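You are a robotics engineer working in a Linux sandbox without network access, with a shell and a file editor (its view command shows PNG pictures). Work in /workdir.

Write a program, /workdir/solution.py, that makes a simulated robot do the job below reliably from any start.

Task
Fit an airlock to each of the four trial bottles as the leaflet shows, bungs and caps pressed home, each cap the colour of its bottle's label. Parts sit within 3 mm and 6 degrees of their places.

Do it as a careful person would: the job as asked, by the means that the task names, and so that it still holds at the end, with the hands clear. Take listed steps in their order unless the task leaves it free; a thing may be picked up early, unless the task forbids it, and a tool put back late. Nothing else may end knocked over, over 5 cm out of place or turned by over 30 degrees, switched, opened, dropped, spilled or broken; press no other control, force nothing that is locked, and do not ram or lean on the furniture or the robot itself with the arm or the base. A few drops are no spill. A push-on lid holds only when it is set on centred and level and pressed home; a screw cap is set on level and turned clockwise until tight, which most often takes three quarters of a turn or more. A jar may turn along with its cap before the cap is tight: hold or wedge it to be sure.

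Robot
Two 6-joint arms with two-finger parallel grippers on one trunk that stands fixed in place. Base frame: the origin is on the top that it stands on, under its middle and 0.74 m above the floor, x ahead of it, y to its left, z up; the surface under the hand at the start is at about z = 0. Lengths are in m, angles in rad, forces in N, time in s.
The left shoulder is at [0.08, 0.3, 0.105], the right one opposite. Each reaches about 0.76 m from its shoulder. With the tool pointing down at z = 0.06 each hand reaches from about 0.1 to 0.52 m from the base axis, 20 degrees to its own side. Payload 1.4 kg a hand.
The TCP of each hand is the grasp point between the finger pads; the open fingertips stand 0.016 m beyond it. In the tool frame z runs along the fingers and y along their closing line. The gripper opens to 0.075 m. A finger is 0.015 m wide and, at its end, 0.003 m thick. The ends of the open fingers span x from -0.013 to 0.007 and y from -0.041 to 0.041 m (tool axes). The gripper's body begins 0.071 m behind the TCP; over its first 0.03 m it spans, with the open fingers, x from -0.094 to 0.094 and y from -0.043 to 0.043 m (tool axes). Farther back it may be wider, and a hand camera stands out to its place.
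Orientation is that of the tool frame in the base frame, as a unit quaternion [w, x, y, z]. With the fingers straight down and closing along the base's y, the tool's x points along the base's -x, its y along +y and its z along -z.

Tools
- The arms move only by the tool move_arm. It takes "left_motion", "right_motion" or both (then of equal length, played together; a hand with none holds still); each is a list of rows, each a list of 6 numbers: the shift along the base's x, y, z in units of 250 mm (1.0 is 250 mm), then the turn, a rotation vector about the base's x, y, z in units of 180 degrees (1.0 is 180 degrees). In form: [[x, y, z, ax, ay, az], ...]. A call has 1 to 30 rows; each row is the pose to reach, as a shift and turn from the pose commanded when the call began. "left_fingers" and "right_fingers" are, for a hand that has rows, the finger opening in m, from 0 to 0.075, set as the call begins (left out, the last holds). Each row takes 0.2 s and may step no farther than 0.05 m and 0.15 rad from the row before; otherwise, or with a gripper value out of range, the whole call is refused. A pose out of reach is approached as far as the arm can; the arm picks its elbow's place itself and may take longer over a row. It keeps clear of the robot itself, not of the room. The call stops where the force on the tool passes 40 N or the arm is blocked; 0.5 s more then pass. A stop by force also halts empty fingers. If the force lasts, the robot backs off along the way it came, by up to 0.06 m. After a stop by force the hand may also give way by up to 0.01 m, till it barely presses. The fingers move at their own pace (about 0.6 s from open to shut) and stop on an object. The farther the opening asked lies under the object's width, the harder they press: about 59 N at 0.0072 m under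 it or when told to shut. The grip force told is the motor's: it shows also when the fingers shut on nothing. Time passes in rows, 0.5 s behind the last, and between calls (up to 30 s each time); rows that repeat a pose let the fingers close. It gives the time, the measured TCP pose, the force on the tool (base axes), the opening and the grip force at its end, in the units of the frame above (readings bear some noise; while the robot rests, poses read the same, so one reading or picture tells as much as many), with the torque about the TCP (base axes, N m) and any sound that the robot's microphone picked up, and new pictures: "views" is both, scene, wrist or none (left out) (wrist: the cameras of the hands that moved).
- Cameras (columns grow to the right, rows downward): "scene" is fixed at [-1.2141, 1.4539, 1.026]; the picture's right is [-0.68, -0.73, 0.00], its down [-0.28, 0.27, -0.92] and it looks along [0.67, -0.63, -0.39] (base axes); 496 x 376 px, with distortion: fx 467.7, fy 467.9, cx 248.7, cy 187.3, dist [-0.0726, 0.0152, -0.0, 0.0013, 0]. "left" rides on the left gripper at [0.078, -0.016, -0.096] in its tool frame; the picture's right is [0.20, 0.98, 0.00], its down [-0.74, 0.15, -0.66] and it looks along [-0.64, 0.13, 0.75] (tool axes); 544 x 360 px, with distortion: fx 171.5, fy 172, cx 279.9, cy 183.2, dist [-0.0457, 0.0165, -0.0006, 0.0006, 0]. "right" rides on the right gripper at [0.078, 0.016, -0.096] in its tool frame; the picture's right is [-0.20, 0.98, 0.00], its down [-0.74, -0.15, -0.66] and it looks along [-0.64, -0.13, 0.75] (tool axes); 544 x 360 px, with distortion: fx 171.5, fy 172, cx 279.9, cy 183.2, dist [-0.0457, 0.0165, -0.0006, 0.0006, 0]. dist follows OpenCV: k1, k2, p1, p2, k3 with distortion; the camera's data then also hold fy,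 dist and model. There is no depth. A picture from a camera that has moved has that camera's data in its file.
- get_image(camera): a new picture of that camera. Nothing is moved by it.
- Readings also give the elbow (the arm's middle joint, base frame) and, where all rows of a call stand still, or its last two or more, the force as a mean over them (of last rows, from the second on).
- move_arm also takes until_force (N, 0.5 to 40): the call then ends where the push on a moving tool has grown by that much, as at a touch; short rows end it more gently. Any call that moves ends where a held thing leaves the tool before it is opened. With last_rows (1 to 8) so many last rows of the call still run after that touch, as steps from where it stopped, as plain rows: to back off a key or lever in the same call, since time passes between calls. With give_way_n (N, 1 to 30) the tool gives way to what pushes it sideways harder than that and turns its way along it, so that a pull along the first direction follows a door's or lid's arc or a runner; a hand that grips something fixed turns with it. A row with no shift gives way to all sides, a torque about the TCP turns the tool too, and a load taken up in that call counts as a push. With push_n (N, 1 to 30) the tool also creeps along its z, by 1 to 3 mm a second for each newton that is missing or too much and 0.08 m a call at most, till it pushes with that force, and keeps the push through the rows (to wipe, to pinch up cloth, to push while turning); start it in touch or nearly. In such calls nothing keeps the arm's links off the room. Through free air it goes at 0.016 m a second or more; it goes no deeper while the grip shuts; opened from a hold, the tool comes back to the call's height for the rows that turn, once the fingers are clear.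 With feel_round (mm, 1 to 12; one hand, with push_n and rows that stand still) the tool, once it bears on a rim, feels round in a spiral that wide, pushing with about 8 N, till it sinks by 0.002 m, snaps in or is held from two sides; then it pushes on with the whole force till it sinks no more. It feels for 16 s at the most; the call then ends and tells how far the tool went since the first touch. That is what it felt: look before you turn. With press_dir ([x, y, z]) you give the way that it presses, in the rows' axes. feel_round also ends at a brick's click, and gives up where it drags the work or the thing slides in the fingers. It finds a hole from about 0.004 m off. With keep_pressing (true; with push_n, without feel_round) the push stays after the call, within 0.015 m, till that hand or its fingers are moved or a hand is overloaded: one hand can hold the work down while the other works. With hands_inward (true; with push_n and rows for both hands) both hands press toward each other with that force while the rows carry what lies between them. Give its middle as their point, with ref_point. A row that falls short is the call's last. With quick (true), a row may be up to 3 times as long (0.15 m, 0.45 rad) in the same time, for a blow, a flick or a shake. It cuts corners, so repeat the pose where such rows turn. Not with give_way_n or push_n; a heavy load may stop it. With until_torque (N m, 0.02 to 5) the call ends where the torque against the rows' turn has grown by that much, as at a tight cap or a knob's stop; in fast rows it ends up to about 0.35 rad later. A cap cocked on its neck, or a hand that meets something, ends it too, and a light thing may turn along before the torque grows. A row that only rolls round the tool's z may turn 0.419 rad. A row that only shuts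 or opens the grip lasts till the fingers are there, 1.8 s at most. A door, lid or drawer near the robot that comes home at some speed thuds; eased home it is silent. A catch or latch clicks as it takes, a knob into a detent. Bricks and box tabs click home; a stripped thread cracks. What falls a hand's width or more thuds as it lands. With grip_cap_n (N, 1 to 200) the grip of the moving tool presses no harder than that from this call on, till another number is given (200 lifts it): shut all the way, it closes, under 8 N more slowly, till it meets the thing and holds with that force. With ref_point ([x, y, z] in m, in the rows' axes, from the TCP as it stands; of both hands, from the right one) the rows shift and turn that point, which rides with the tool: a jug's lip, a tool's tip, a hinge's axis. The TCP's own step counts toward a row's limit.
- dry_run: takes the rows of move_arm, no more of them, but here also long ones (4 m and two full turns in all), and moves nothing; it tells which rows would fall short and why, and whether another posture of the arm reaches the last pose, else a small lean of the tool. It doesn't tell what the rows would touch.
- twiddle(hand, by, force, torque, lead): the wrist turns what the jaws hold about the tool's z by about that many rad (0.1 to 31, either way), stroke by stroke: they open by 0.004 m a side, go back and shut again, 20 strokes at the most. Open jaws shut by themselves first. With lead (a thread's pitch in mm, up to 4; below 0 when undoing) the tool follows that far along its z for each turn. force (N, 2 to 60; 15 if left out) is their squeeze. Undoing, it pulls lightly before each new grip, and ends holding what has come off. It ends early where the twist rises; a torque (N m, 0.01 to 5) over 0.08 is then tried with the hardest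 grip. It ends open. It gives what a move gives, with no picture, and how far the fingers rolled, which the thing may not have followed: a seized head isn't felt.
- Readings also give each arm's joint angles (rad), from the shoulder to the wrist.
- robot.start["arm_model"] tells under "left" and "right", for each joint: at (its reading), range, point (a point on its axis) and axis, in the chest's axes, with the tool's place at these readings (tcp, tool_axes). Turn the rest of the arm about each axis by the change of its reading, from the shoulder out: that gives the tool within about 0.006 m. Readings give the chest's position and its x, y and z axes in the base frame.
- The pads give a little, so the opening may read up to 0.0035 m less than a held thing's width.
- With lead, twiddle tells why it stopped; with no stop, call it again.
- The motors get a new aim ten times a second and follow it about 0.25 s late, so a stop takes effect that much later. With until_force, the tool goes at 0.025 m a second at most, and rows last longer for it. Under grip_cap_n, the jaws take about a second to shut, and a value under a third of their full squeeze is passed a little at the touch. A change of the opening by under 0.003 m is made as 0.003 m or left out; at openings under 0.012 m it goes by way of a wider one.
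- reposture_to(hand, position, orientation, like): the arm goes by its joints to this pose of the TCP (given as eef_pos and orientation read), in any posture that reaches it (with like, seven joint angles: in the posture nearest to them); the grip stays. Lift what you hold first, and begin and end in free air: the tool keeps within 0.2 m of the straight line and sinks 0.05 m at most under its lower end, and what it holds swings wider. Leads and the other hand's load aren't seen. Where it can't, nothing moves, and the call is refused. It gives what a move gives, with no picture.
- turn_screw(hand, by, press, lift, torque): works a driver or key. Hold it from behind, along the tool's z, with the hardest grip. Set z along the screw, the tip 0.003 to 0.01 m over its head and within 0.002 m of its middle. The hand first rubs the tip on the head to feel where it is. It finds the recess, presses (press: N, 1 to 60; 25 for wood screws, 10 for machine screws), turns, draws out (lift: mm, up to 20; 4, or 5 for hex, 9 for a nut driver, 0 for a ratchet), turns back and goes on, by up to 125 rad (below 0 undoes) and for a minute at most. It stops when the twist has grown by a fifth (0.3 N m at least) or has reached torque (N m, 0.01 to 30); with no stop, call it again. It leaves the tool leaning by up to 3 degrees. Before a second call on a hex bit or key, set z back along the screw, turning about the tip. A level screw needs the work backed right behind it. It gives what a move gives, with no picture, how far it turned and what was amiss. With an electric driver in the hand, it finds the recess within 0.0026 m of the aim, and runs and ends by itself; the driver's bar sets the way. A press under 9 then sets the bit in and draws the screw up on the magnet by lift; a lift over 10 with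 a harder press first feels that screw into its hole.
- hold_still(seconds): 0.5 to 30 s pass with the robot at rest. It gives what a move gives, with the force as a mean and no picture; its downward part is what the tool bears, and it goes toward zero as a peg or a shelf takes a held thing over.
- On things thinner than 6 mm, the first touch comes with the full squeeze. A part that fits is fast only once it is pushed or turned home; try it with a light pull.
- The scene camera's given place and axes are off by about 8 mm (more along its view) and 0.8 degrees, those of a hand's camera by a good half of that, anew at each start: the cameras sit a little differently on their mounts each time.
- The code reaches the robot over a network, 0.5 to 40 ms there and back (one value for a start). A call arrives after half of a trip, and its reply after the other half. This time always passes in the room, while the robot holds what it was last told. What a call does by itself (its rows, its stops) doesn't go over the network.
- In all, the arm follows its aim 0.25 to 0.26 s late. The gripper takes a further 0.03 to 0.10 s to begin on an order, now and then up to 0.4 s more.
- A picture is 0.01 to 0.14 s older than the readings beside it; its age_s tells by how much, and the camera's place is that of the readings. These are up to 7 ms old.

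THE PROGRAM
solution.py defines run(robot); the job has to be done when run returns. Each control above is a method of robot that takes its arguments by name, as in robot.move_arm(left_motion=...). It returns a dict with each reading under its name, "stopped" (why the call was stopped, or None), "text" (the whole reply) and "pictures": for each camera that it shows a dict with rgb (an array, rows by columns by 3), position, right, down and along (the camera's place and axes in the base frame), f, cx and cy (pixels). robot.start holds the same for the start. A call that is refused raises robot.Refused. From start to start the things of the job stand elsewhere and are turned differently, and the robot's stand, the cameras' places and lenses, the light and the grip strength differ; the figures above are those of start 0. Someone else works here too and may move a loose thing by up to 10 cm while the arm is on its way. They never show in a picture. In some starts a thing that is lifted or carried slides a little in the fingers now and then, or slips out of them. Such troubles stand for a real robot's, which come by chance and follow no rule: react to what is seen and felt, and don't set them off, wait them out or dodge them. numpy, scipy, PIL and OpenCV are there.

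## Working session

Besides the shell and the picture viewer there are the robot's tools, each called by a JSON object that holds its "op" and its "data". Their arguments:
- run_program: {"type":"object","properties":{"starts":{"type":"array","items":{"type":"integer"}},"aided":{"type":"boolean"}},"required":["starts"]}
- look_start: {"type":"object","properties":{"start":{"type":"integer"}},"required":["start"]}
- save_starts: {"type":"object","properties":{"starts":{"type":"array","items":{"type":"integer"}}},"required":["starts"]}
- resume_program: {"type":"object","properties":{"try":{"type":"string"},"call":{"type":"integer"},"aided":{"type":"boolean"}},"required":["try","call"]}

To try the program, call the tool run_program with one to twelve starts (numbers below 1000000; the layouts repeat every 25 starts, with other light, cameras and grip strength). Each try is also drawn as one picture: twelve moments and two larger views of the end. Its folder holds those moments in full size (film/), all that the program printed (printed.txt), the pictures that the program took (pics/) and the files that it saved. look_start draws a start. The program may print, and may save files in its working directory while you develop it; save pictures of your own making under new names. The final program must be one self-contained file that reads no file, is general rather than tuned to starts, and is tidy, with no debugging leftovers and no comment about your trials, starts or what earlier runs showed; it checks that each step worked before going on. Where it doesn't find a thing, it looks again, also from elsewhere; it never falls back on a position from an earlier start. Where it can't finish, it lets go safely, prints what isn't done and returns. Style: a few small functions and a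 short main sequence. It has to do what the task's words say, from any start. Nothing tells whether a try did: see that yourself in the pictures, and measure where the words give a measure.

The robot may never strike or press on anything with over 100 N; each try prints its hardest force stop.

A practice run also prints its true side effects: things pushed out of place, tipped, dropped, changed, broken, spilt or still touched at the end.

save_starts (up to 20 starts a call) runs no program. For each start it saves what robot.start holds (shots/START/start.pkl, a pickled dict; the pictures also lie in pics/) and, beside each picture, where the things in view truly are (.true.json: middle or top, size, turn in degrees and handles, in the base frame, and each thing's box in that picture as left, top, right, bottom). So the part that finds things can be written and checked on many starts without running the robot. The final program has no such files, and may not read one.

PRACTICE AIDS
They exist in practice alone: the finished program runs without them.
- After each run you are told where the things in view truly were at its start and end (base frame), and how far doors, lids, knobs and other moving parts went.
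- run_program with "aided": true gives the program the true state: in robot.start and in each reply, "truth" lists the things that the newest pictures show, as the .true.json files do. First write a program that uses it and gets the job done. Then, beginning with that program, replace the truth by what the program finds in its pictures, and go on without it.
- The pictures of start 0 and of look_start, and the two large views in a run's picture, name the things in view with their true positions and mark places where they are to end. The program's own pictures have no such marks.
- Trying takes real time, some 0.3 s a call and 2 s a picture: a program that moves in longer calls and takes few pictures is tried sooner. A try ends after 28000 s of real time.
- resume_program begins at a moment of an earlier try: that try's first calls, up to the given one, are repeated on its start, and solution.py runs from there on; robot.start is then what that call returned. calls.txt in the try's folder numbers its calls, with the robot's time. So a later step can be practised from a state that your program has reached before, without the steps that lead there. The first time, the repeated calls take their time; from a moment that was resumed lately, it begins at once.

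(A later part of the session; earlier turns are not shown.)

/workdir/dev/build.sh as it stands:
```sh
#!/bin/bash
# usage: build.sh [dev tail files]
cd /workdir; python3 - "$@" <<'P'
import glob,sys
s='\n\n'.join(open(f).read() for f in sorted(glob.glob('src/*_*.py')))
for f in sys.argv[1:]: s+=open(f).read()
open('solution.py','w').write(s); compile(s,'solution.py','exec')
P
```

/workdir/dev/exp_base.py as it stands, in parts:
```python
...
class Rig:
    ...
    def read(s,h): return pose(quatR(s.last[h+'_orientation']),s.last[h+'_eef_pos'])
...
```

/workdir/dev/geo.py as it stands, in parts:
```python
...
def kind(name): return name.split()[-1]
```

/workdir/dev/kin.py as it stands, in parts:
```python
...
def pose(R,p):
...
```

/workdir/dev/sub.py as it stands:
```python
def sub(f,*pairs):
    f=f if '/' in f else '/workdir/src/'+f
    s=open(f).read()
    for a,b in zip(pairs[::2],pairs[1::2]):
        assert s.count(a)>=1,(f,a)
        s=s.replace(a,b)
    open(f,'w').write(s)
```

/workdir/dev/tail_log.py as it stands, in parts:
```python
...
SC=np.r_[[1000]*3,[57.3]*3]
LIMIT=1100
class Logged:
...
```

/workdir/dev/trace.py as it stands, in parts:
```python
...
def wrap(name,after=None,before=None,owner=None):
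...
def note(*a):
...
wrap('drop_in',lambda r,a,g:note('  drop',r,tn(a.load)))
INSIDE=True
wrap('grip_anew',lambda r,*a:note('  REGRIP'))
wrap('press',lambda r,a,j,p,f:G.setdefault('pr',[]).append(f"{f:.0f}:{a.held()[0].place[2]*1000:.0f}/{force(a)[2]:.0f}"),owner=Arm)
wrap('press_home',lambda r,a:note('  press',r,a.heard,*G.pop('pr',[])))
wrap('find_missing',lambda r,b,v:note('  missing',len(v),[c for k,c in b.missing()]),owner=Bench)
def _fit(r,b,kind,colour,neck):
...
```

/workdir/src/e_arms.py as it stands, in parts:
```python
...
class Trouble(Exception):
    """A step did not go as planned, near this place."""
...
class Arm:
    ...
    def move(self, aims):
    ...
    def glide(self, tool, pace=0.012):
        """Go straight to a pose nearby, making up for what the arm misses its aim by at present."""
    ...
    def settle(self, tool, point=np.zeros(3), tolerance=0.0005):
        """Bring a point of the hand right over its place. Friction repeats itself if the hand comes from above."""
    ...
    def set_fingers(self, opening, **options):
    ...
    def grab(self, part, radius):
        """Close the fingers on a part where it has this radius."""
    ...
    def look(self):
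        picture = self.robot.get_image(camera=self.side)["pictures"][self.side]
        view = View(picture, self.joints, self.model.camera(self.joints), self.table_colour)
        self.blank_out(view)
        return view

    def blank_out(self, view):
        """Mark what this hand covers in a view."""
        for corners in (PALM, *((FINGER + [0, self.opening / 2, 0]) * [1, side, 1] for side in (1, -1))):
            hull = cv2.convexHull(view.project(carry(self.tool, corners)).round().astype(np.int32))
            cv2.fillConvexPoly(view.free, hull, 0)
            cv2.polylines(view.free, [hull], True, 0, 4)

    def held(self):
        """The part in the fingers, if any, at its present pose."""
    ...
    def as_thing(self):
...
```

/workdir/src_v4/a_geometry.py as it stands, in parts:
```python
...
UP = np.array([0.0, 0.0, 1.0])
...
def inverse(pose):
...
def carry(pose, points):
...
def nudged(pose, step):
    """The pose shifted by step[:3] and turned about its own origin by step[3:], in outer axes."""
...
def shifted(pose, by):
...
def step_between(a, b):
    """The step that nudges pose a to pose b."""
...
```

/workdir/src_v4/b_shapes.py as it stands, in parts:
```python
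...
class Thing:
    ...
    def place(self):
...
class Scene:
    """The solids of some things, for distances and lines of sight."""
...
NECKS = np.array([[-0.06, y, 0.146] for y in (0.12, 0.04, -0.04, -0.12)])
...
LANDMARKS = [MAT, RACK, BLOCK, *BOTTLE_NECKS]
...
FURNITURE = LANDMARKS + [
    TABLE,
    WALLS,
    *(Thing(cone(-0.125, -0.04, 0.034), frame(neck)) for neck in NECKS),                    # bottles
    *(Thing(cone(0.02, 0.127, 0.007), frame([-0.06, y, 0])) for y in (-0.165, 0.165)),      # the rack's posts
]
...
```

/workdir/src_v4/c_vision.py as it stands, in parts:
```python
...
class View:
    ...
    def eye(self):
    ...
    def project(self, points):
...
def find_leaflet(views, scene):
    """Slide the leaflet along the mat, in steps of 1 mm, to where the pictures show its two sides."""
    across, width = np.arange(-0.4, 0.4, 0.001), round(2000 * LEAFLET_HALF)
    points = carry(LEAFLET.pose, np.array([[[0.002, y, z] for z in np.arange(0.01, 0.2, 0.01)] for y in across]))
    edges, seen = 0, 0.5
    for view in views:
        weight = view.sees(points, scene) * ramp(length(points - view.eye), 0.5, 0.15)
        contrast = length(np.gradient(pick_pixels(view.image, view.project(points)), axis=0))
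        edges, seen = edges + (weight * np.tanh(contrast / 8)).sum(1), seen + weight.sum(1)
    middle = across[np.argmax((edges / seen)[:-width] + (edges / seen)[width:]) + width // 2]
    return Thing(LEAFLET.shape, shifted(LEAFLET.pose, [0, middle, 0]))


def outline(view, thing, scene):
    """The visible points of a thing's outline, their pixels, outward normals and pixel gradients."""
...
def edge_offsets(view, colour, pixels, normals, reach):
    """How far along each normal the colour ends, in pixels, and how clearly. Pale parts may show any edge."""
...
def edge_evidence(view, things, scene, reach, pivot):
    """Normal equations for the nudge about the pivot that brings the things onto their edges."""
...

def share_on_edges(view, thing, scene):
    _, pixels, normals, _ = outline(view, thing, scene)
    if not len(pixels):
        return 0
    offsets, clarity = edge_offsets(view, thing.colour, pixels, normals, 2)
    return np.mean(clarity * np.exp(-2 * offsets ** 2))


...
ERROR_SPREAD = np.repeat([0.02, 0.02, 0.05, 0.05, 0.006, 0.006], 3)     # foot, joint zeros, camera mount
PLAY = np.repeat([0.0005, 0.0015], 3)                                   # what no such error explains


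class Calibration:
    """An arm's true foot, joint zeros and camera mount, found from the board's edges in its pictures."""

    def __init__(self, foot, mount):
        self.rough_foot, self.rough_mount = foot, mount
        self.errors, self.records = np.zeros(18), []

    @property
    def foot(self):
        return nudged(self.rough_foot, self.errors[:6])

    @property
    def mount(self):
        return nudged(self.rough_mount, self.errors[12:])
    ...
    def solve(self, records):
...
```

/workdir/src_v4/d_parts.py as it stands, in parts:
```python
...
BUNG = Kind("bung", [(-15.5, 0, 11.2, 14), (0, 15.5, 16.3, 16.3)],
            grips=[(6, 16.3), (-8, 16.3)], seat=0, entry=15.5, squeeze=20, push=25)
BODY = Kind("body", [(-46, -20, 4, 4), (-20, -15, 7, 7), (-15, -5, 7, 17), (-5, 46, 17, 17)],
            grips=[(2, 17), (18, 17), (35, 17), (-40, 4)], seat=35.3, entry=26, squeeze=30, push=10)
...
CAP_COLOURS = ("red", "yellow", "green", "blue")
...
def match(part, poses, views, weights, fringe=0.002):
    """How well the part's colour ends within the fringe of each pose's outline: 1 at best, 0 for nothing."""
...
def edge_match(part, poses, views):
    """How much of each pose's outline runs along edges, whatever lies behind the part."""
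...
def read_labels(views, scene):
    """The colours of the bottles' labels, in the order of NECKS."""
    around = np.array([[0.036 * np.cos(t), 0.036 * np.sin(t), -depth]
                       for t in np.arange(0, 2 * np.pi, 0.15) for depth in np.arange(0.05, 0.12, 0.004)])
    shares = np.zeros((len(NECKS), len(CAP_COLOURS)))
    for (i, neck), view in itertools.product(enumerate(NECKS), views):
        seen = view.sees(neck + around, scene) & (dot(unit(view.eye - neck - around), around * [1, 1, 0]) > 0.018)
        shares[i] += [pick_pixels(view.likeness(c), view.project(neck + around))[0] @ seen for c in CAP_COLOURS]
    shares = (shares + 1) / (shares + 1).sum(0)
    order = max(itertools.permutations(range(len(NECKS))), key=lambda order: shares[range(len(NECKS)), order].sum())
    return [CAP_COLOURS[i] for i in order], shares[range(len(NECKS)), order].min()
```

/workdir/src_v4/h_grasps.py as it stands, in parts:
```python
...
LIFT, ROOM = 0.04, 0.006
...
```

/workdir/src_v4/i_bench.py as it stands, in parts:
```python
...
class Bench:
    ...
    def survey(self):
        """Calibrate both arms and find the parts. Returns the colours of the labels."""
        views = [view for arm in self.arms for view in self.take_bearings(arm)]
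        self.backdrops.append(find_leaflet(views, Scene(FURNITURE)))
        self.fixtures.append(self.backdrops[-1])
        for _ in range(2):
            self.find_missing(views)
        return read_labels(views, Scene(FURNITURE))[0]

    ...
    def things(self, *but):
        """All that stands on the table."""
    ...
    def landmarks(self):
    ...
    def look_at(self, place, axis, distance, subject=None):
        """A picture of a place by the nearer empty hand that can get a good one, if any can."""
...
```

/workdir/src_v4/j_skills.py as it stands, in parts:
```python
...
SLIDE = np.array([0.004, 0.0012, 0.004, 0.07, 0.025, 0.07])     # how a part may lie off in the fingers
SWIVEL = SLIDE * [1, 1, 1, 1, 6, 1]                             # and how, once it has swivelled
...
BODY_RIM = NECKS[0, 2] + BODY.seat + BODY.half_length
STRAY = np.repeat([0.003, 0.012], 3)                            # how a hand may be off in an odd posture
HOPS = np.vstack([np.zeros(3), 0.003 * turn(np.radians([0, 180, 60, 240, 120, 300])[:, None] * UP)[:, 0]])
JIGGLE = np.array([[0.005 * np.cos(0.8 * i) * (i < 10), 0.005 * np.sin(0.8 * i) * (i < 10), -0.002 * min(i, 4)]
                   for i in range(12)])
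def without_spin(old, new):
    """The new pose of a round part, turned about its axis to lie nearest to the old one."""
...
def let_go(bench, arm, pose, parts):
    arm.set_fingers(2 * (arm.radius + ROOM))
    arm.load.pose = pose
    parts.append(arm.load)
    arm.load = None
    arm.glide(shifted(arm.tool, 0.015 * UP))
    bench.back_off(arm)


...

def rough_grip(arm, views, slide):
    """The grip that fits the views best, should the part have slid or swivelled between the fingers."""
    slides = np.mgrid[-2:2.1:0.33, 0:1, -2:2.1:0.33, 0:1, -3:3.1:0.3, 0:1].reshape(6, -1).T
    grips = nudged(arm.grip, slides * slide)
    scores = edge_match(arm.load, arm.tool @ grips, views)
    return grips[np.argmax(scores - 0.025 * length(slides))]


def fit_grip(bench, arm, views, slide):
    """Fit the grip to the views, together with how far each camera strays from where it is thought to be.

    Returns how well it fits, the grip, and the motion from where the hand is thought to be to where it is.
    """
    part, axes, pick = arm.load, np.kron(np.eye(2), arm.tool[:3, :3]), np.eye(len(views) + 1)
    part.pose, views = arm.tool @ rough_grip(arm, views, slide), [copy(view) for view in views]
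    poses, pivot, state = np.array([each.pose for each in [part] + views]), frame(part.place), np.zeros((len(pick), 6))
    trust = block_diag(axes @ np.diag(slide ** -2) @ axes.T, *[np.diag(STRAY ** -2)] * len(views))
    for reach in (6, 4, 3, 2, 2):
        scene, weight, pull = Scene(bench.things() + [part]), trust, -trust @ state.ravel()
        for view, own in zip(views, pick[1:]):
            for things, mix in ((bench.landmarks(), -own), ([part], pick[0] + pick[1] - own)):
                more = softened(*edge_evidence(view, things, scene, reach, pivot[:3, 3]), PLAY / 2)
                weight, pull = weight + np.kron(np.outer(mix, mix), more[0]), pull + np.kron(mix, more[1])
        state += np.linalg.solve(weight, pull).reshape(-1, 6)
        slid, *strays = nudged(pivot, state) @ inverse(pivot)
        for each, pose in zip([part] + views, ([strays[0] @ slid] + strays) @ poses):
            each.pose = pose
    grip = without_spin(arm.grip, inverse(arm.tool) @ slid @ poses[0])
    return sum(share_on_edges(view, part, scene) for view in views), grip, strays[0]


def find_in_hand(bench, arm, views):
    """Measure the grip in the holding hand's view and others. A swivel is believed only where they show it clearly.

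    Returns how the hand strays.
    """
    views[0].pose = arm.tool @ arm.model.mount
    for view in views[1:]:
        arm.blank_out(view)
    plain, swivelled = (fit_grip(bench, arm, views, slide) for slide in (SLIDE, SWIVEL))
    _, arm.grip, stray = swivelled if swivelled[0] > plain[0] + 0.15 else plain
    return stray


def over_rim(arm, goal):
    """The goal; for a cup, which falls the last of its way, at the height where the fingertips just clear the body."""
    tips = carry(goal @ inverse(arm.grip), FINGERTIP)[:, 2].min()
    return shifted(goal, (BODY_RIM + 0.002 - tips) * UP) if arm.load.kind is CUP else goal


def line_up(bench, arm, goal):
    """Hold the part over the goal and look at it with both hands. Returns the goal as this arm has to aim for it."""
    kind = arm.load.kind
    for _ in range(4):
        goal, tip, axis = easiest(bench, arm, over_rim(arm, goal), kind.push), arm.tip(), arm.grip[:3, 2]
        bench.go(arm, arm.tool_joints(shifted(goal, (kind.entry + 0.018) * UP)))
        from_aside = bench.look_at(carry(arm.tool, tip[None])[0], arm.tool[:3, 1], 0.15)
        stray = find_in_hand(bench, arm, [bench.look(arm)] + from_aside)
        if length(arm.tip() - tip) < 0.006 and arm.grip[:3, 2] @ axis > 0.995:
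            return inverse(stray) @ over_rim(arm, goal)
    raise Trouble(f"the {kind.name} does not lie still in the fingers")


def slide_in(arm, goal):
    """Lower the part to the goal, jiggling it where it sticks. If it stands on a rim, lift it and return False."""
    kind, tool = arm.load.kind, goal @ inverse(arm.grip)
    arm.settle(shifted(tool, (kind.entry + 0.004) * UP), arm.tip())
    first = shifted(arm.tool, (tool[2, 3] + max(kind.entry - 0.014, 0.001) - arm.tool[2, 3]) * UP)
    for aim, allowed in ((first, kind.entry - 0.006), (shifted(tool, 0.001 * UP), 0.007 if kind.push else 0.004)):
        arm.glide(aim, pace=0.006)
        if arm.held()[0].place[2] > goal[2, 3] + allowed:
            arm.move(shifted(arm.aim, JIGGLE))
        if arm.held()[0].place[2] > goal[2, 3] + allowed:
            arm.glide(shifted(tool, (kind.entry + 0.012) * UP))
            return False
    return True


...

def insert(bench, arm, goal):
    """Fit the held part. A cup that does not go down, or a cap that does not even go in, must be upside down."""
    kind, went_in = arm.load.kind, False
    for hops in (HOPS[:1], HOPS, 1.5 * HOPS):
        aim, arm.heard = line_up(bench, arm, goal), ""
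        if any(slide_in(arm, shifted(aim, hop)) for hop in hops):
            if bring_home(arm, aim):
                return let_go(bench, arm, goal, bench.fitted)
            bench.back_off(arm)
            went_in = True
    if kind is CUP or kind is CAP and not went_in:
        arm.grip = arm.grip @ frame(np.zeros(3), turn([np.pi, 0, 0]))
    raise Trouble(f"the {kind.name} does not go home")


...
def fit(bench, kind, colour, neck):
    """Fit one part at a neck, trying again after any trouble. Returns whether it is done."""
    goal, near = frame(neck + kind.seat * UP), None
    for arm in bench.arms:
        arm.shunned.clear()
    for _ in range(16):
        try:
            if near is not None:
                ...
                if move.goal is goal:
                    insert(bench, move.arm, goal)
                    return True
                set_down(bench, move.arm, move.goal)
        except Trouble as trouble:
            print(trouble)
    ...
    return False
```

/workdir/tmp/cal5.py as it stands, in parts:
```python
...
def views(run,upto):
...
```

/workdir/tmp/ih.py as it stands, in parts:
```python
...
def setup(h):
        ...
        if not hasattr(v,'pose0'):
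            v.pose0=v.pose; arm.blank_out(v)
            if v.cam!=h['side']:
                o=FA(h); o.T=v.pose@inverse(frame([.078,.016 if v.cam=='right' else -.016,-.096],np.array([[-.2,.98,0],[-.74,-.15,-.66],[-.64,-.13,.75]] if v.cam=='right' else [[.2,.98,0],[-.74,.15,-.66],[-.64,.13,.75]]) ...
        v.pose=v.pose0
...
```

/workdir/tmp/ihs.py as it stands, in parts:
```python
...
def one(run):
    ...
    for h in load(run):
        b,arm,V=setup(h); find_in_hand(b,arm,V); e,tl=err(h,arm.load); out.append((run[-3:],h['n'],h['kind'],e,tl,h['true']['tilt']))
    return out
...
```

```bash
cd /workdir && export PYTHONPATH=dev:$PYTHONPATH && cp -r src src_v5pre && grep -n "^ROOM\|^LIFT\|^FINGERTIP\|^YAWS" src/*.py && cat > tmp/ed1.py <<'E'
from sub import sub
sub('c_vision.py','''def share_on_edges(view, thing, scene):
    _, pixels, normals, _ = outline(view, thing, scene)
    if not len(pixels):
        return 0
    offsets, clarity = edge_offsets(view, thing.colour, pixels, normals, 2)
    return np.mean(clarity * np.exp(-2 * offsets ** 2))
''','''def share_on_edges(view, things, scene):
    hits, count = 0, 1
    for thing in things:
        _, pixels, normals, _ = outline(view, thing, scene)
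        if len(pixels):
            offsets, clarity = edge_offsets(view, thing.colour, pixels, normals, 2)
            hits, count = hits + clarity @ np.exp(-2 * offsets ** 2), count + len(pixels)
    return hits / count
''','''PLAY = np.repeat([0.0005, 0.0015], 3)                                   # what no such error explains

''','''PLAY = np.repeat([0.0005, 0.0015], 3)                                   # what no such error explains
STRAY = np.repeat([0.003, 0.012], 3)                                    # how a hand may be off in an odd posture


def lock_on(view, marks, scene):
    """Move the view's camera if a wide search finds the marks' edges much better than a narrow one does."""
    near, far, trust = copy(view), copy(view), np.diag((4 * STRAY) ** -2)
    for guess, reaches in ((near, (4, 3, 2, 2)), (far, (22, 16, 12, 9, 6, 4, 3, 2, 2))):
        for reach in reaches:
            weight, pull = edge_evidence(guess, marks, scene, reach, guess.eye)
            back = trust @ step_between(guess.pose, view.pose)
            guess.pose = nudged(guess.pose, np.linalg.solve(weight + trust, back - pull))
    if share_on_edges(far, marks, scene) > share_on_edges(near, marks, scene) + 0.1:
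        view.pose = far.pose

''')
sub('d_parts.py','''    return [CAP_COLOURS[i] for i in order], shares[range(len(NECKS)), order].min()''','''    return [CAP_COLOURS[i] for i in order]''')
sub('i_bench.py','read_labels(views, Scene(FURNITURE))[0]','read_labels(views, Scene(FURNITURE))')
sub('e_arms.py','''        self.blank_out(view)
        return view

    def blank_out(self, view):
        """Mark what this hand covers in a view."""''','''        self.blank_out(view, self.tool)
        return view

    def blank_out(self, view, tool):
        """Mark what this hand, at that pose, covers in a view."""''','view.project(carry(self.tool, corners))','view.project(carry(tool, corners))')
sub('j_skills.py','''STRAY = np.repeat([0.003, 0.012], 3)                            # how a hand may be off in an odd posture
''','','''def rough_grip(arm, views, slide):''','def rough_grip(arm, tool, views, slide):','edge_match(arm.load, arm.tool @ grips, views)','edge_match(arm.load, tool @ grips, views)',
'def fit_grip(bench, arm, views, slide):','def fit_grip(bench, arm, tool, views, slide):',
'''    Returns how well it fits, the grip, and the motion from where the hand is thought to be to where it is.
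''','''    Returns how well it fits, the grip, and the tool's true pose.
''','np.kron(np.eye(2), arm.tool[:3, :3])','np.kron(np.eye(2), tool[:3, :3])','arm.tool @ rough_grip(arm, views, slide)','tool @ rough_grip(arm, tool, views, slide)',
'''    grip = without_spin(arm.grip, inverse(arm.tool) @ slid @ poses[0])
    return sum(share_on_edges(view, part, scene) for view in views), grip, strays[0]
''','''    grip = without_spin(arm.grip, inverse(tool) @ slid @ poses[0])
    return sum(share_on_edges(view, [part], scene) for view in views), grip, strays[0] @ tool
''','''    Returns how the hand strays.
    """
    views[0].pose = arm.tool @ arm.model.mount
    for view in views[1:]:
        arm.blank_out(view)
    plain, swivelled = (fit_grip(bench, arm, views, slide) for slide in (SLIDE, SWIVEL))
    _, arm.grip, stray = swivelled if swivelled[0] > plain[0] + 0.15 else plain
    return stray
''','''    Returns the motion from where the hand is thought to be to where it is.
    """
    views[0].pose, scene = arm.tool @ arm.model.mount, Scene(bench.things() + arm.held())
    lock_on(views[0], bench.landmarks(), scene)
    tool = views[0].pose @ inverse(arm.model.mount)
    for view in views[1:]:
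        lock_on(view, bench.landmarks(), Scene(bench.things() + arm.held() + [arm.as_thing()]))
        arm.blank_out(view, tool)
    plain, swivelled = (fit_grip(bench, arm, tool, views, slide) for slide in (SLIDE, SWIVEL))
    _, arm.grip, tool = swivelled if swivelled[0] > plain[0] + 0.15 else plain
    return tool @ inverse(arm.tool)
''','BODY_RIM + 0.002 - tips','BODY_RIM + 0.0028 - tips',
'''        from_aside = bench.look_at(''','''        arm.settle(shifted(goal @ inverse(arm.grip), (kind.entry + 0.009) * UP), tip, tolerance=0.002)
        from_aside = bench.look_at(''',
'''    """Lower the part to the goal, jiggling it where it sticks. If it stands on a rim, lift it and return False."""''',
'''    """Lower the part to the goal, jiggling a bung or body that sticks. If it stands on a rim, lift it and return False."""''',
'''        if arm.held()[0].place[2] > goal[2, 3] + allowed:
            arm.move(shifted(arm.aim, JIGGLE))''','''        if kind in (BUNG, BODY) and arm.held()[0].place[2] > goal[2, 3] + allowed:
            arm.move(shifted(arm.aim, JIGGLE))''',
'''    arm.set_fingers(2 * (arm.radius + ROOM))
    arm.grab(cup, arm.radius)
''','''    arm.set_fingers(2 * arm.radius + 0.003)
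    arm.glide(shifted(arm.tool, 0.006 * UP))
    arm.grab(cup, arm.radius)
''',
'''def insert(bench, arm, goal):''','''def confirm(bench, part):
    """Look whether a fitted part stands at its place, from elsewhere too if need be."""
    for distance in (0.2, 0.15, 0.25, 0.15):
        for view in bench.look_at(part.place, UP, distance, part):
            lock_on(view, LANDMARKS, Scene(bench.things()))
            if match(part, part.pose[None], [view], [1])[0] > 0.18:
                return
    bench.fitted.remove(part)
    raise Trouble(f"the {part.kind.name} has not stayed in its place", part.place)


def insert(bench, arm, goal):''',
'''                    insert(bench, move.arm, goal)
''','''                    insert(bench, move.arm, goal)
                    if kind is BODY:
                        confirm(bench, move.part)
''')
E
python3 tmp/ed1.py && sed -i 's/v.pose0=v.pose; arm.blank_out(v)/v.pose0=v.pose; arm.blank_out(v,arm.tool)/; s/o.blank_out(v)/o.blank_out(v,o.tool)/' tmp/ih.py && grep -n "read_labels\|blank_out" dev/*.py tmp/ih*.py | cut -c1-120
```

```text
src/h_grasps.py:3:YAWS = np.radians(np.arange(-180, 180, 10))
src/h_grasps.py:5:LIFT, ROOM = 0.04, 0.006
src/h_grasps.py:6:FINGERTIP = np.array([[0.007, 0, 0.013], [-0.006, 0, 0.013]])
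tmp/ih.py:21:            v.pose0=v.pose; arm.blank_out(v,arm.tool)
tmp/ih.py:23:                o=FA(h); o.T=v.pose@inverse(frame([.078,.016 if v.cam=='right' else -.016,-.096],np.array([
```

```bash
cd /workdir && export PYTHONPATH=dev:$PYTHONPATH && cat > tmp/ed1.py <<'E'
from sub import sub
sub('j_skills.py','''    lock_on(views[0], bench.landmarks(), scene)
    tool = views[0].pose @ inverse(arm.model.mount)
    for view in views[1:]:
        lock_on(view, bench.landmarks(), Scene(bench.things() + arm.held() + [arm.as_thing()]))
''','''    for view in views:
        lock_on(view, bench.landmarks(), scene)
    tool = views[0].pose @ inverse(arm.model.mount)
    for view in views[1:]:
''','''    for distance in (0.2, 0.15, 0.25, 0.15):
        for view in bench.look_at(part.place, UP, distance, part):''','''    for axis in np.eye(3)[[2, 1, 0, 2]]:
        for view in bench.look_at(part.place, axis, 0.18, part):''')
E
python3 tmp/ed1.py && sed -i 's/e,tl=err(h,arm.load)/e,tl=err(h,arm.load)/' tmp/ihs.py && time python3 tmp/ihs.py '029*' 2>&1 | tail -8
```

```text
  bung 49 mean [0.  0.2 0.7] rms xy 0.95 z 1.00 tilt 1.97 122/103:2.4
  body 57 mean [-0.4  0.1  0.6] rms xy 1.18 z 0.86 tilt 0.77 101/195:2.2 101/253:2.4 111/271:2.6
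  cup 51 mean [ 0.2 -0.3  0.1] rms xy 1.76 z 1.05 tilt 23.42 106/417:9.0 106/428:7.0 111/394:2.5
  cap 56 mean [-0.4 -0.1  0.2] rms xy 0.90 z 0.48 tilt 23.86
real	2m4.100s
user	3m54.859s
sys	0m1.833s
```

```bash
cd /workdir && export PYTHONPATH=dev:$PYTHONPATH && grep -v "view \|grab\|press" runs/029_start106/trace.txt | grep -A14 "^c40[0-9]" | cut -c1-170 | head -30; sed -i 's/^LIMIT=1100/LIMIT=1600/' dev/tail_log.py; python3 - <<'E'
s=open('dev/trace.py').read()
s=s.replace("INSIDE=True\n","""INSIDE=True
wrap('lock_on',lambda r,v,m,s:note('  LOCK',step_between(G['vp'],v.pose)*SC) if v.pose is not G['vp'] else 0,lambda v,m,s:G.update(vp=v.pose))
wrap('match',lambda r,*a:G.update(match=r[0]))
wrap('confirm',lambda r,b,p:note('  confirm',f"{G['match']:.2f}"))
""")
open('dev/trace.py','w').write(s)
E
dev/build.sh dev/tail_log.py dev/trace.py; python3 -m pyflakes solution.py 2>&1 | head -5; cat dev/fake.py | head -30
```

```text
c400 t756   close True 0.69 err [ 2.5 -3.6  0. ] tilt 0.1/0 true [-137. -114.   28.]
c412 t780   hand 2 0.84/0.78 [-3.4  0.7  7.2  1.2] err [ 9.   0.9 -3.7] tilt 2.2/3 true [-63. 119. 272.]
c417 t787   hand 2 0.48/0.47 [ 0.9 -0.2 -1.1 -0.1] err [ 6.9 -5.7 -5.4] tilt 4.8/3 true [-67. 127. 276.]
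c424 t801   slide False [ 3.3 -1.2 24.9]/3 [ 13.3 -10.4  16.2]/4
c428 t804   hand 2 0.51/0.64 [ 0.2  0.2 -4.8  1.1] err [ 5.4 -4.6 -2.5] tilt 4.8/9 true [-69. 127. 275.]
c435 t818   slide False [ 1.5 -0.8 22.5]/2 [11.  -7.2 13.9]/3
c442 t829   slide True [ 0.2 -1.8 13.6]/-0 [ 0.5 -0.5  0.6]/2
c447 t837   home [-0.4 -0.7 -0.8] [-60.7 119.9 219.7] err [ 0.9 -1.8 -3. ] tilt 0.3/6 true [-62. 121. 222.]
c451 t842   drop True err [-0.1 -1.8 22. ] tilt 0.3/2 true [-61. 121. 197.]
c454 t845 FIT cup True
c454 t845 plan right blue [  48.3 -302.6   16.5] tilt 0 pitch 30 merit 0.96 goal
c458 t852   close True 0.81 err [ 1.1 -1.  -0.5] tilt 0.0/0 true [  49. -303.   17.]
c467 t869   hand 2 1.67/1.68 [ 0.4  0.2 -1.1  1. ] err [-0.6 -0.8  0. ] tilt 1.0/1 true [ -60. -122.  256.]
c473 t879   slide True [-0.  -0.3  2. ]/1 [ 0.1 -0.3  1.6]/2
c479 t887 FIT blue True
python3.13: No module named pyflakes
"runs solution.py on an ideal arm, to catch slips of the pen"
import pickle,os,runpy,numpy as np
from scipy.spatial.transform import Rotation as R
g=runpy.run_path('/workdir/solution.py'); st=pickle.load(open('/workdir/shots/1/start.pkl','rb')); os.chdir('/tmp')
class Robot:
    start=st; Refused=KeyError; s={k:v for k,v in st.items() if k not in('pictures',)}; low=1
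    def move_arm(s,**k):
        for h in('left','right'):
            if h+'_motion' in k:
                M=np.array(k[h+'_motion']); d=np.diff(np.vstack([np.zeros(6),M]),axis=0); assert len(M)<=30 and np.linalg.norm(d[:,:3],axis=1).max()<.2 and np.linalg.norm(d[:,3:],axis=1).max()<.15/np.pi,d
                Robot.low=min(Robot.low,(s.s[h+'_eef_pos'][2]+.25*M[:,2]).min()) if s.s[h+'_eef_pos'][2]>.2 else Robot.low
                s.s[h+'_eef_pos']=s.s[h+'_eef_pos']+.25*M[-1,:3]; s.s[h+'_orientation']=np.roll((R.from_rotvec(np.pi*M[-1,3:])*R.from_quat(np.roll(s.s[h+'_orientation'],-1))).as_quat(),1)
        return {**s.s,'stopped':None}
g['run'](Robot()); print('lowest',Robot.low)
```

```bash
cd /workdir && ls -d runs/02[289]* | sed 's/runs.//' | tr '\n' ' '
```

```text
022_start105 022_start106 022_start109 022_start114 022_start117 022_start118 022_start119 022_start120 022_start121 022_start122 022_start123 022_start124 028_start101 028_start102 028_start104 028_start106 028_start111 028_start116 028_start117 028_start118 028_start120 028_start121 028_start122 028_start124 029_start101 029_start102 029_start103 029_start104 029_start106 029_start107 029_start111 029_start113 029_start117 029_start119 029_start121 029_start122 
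```

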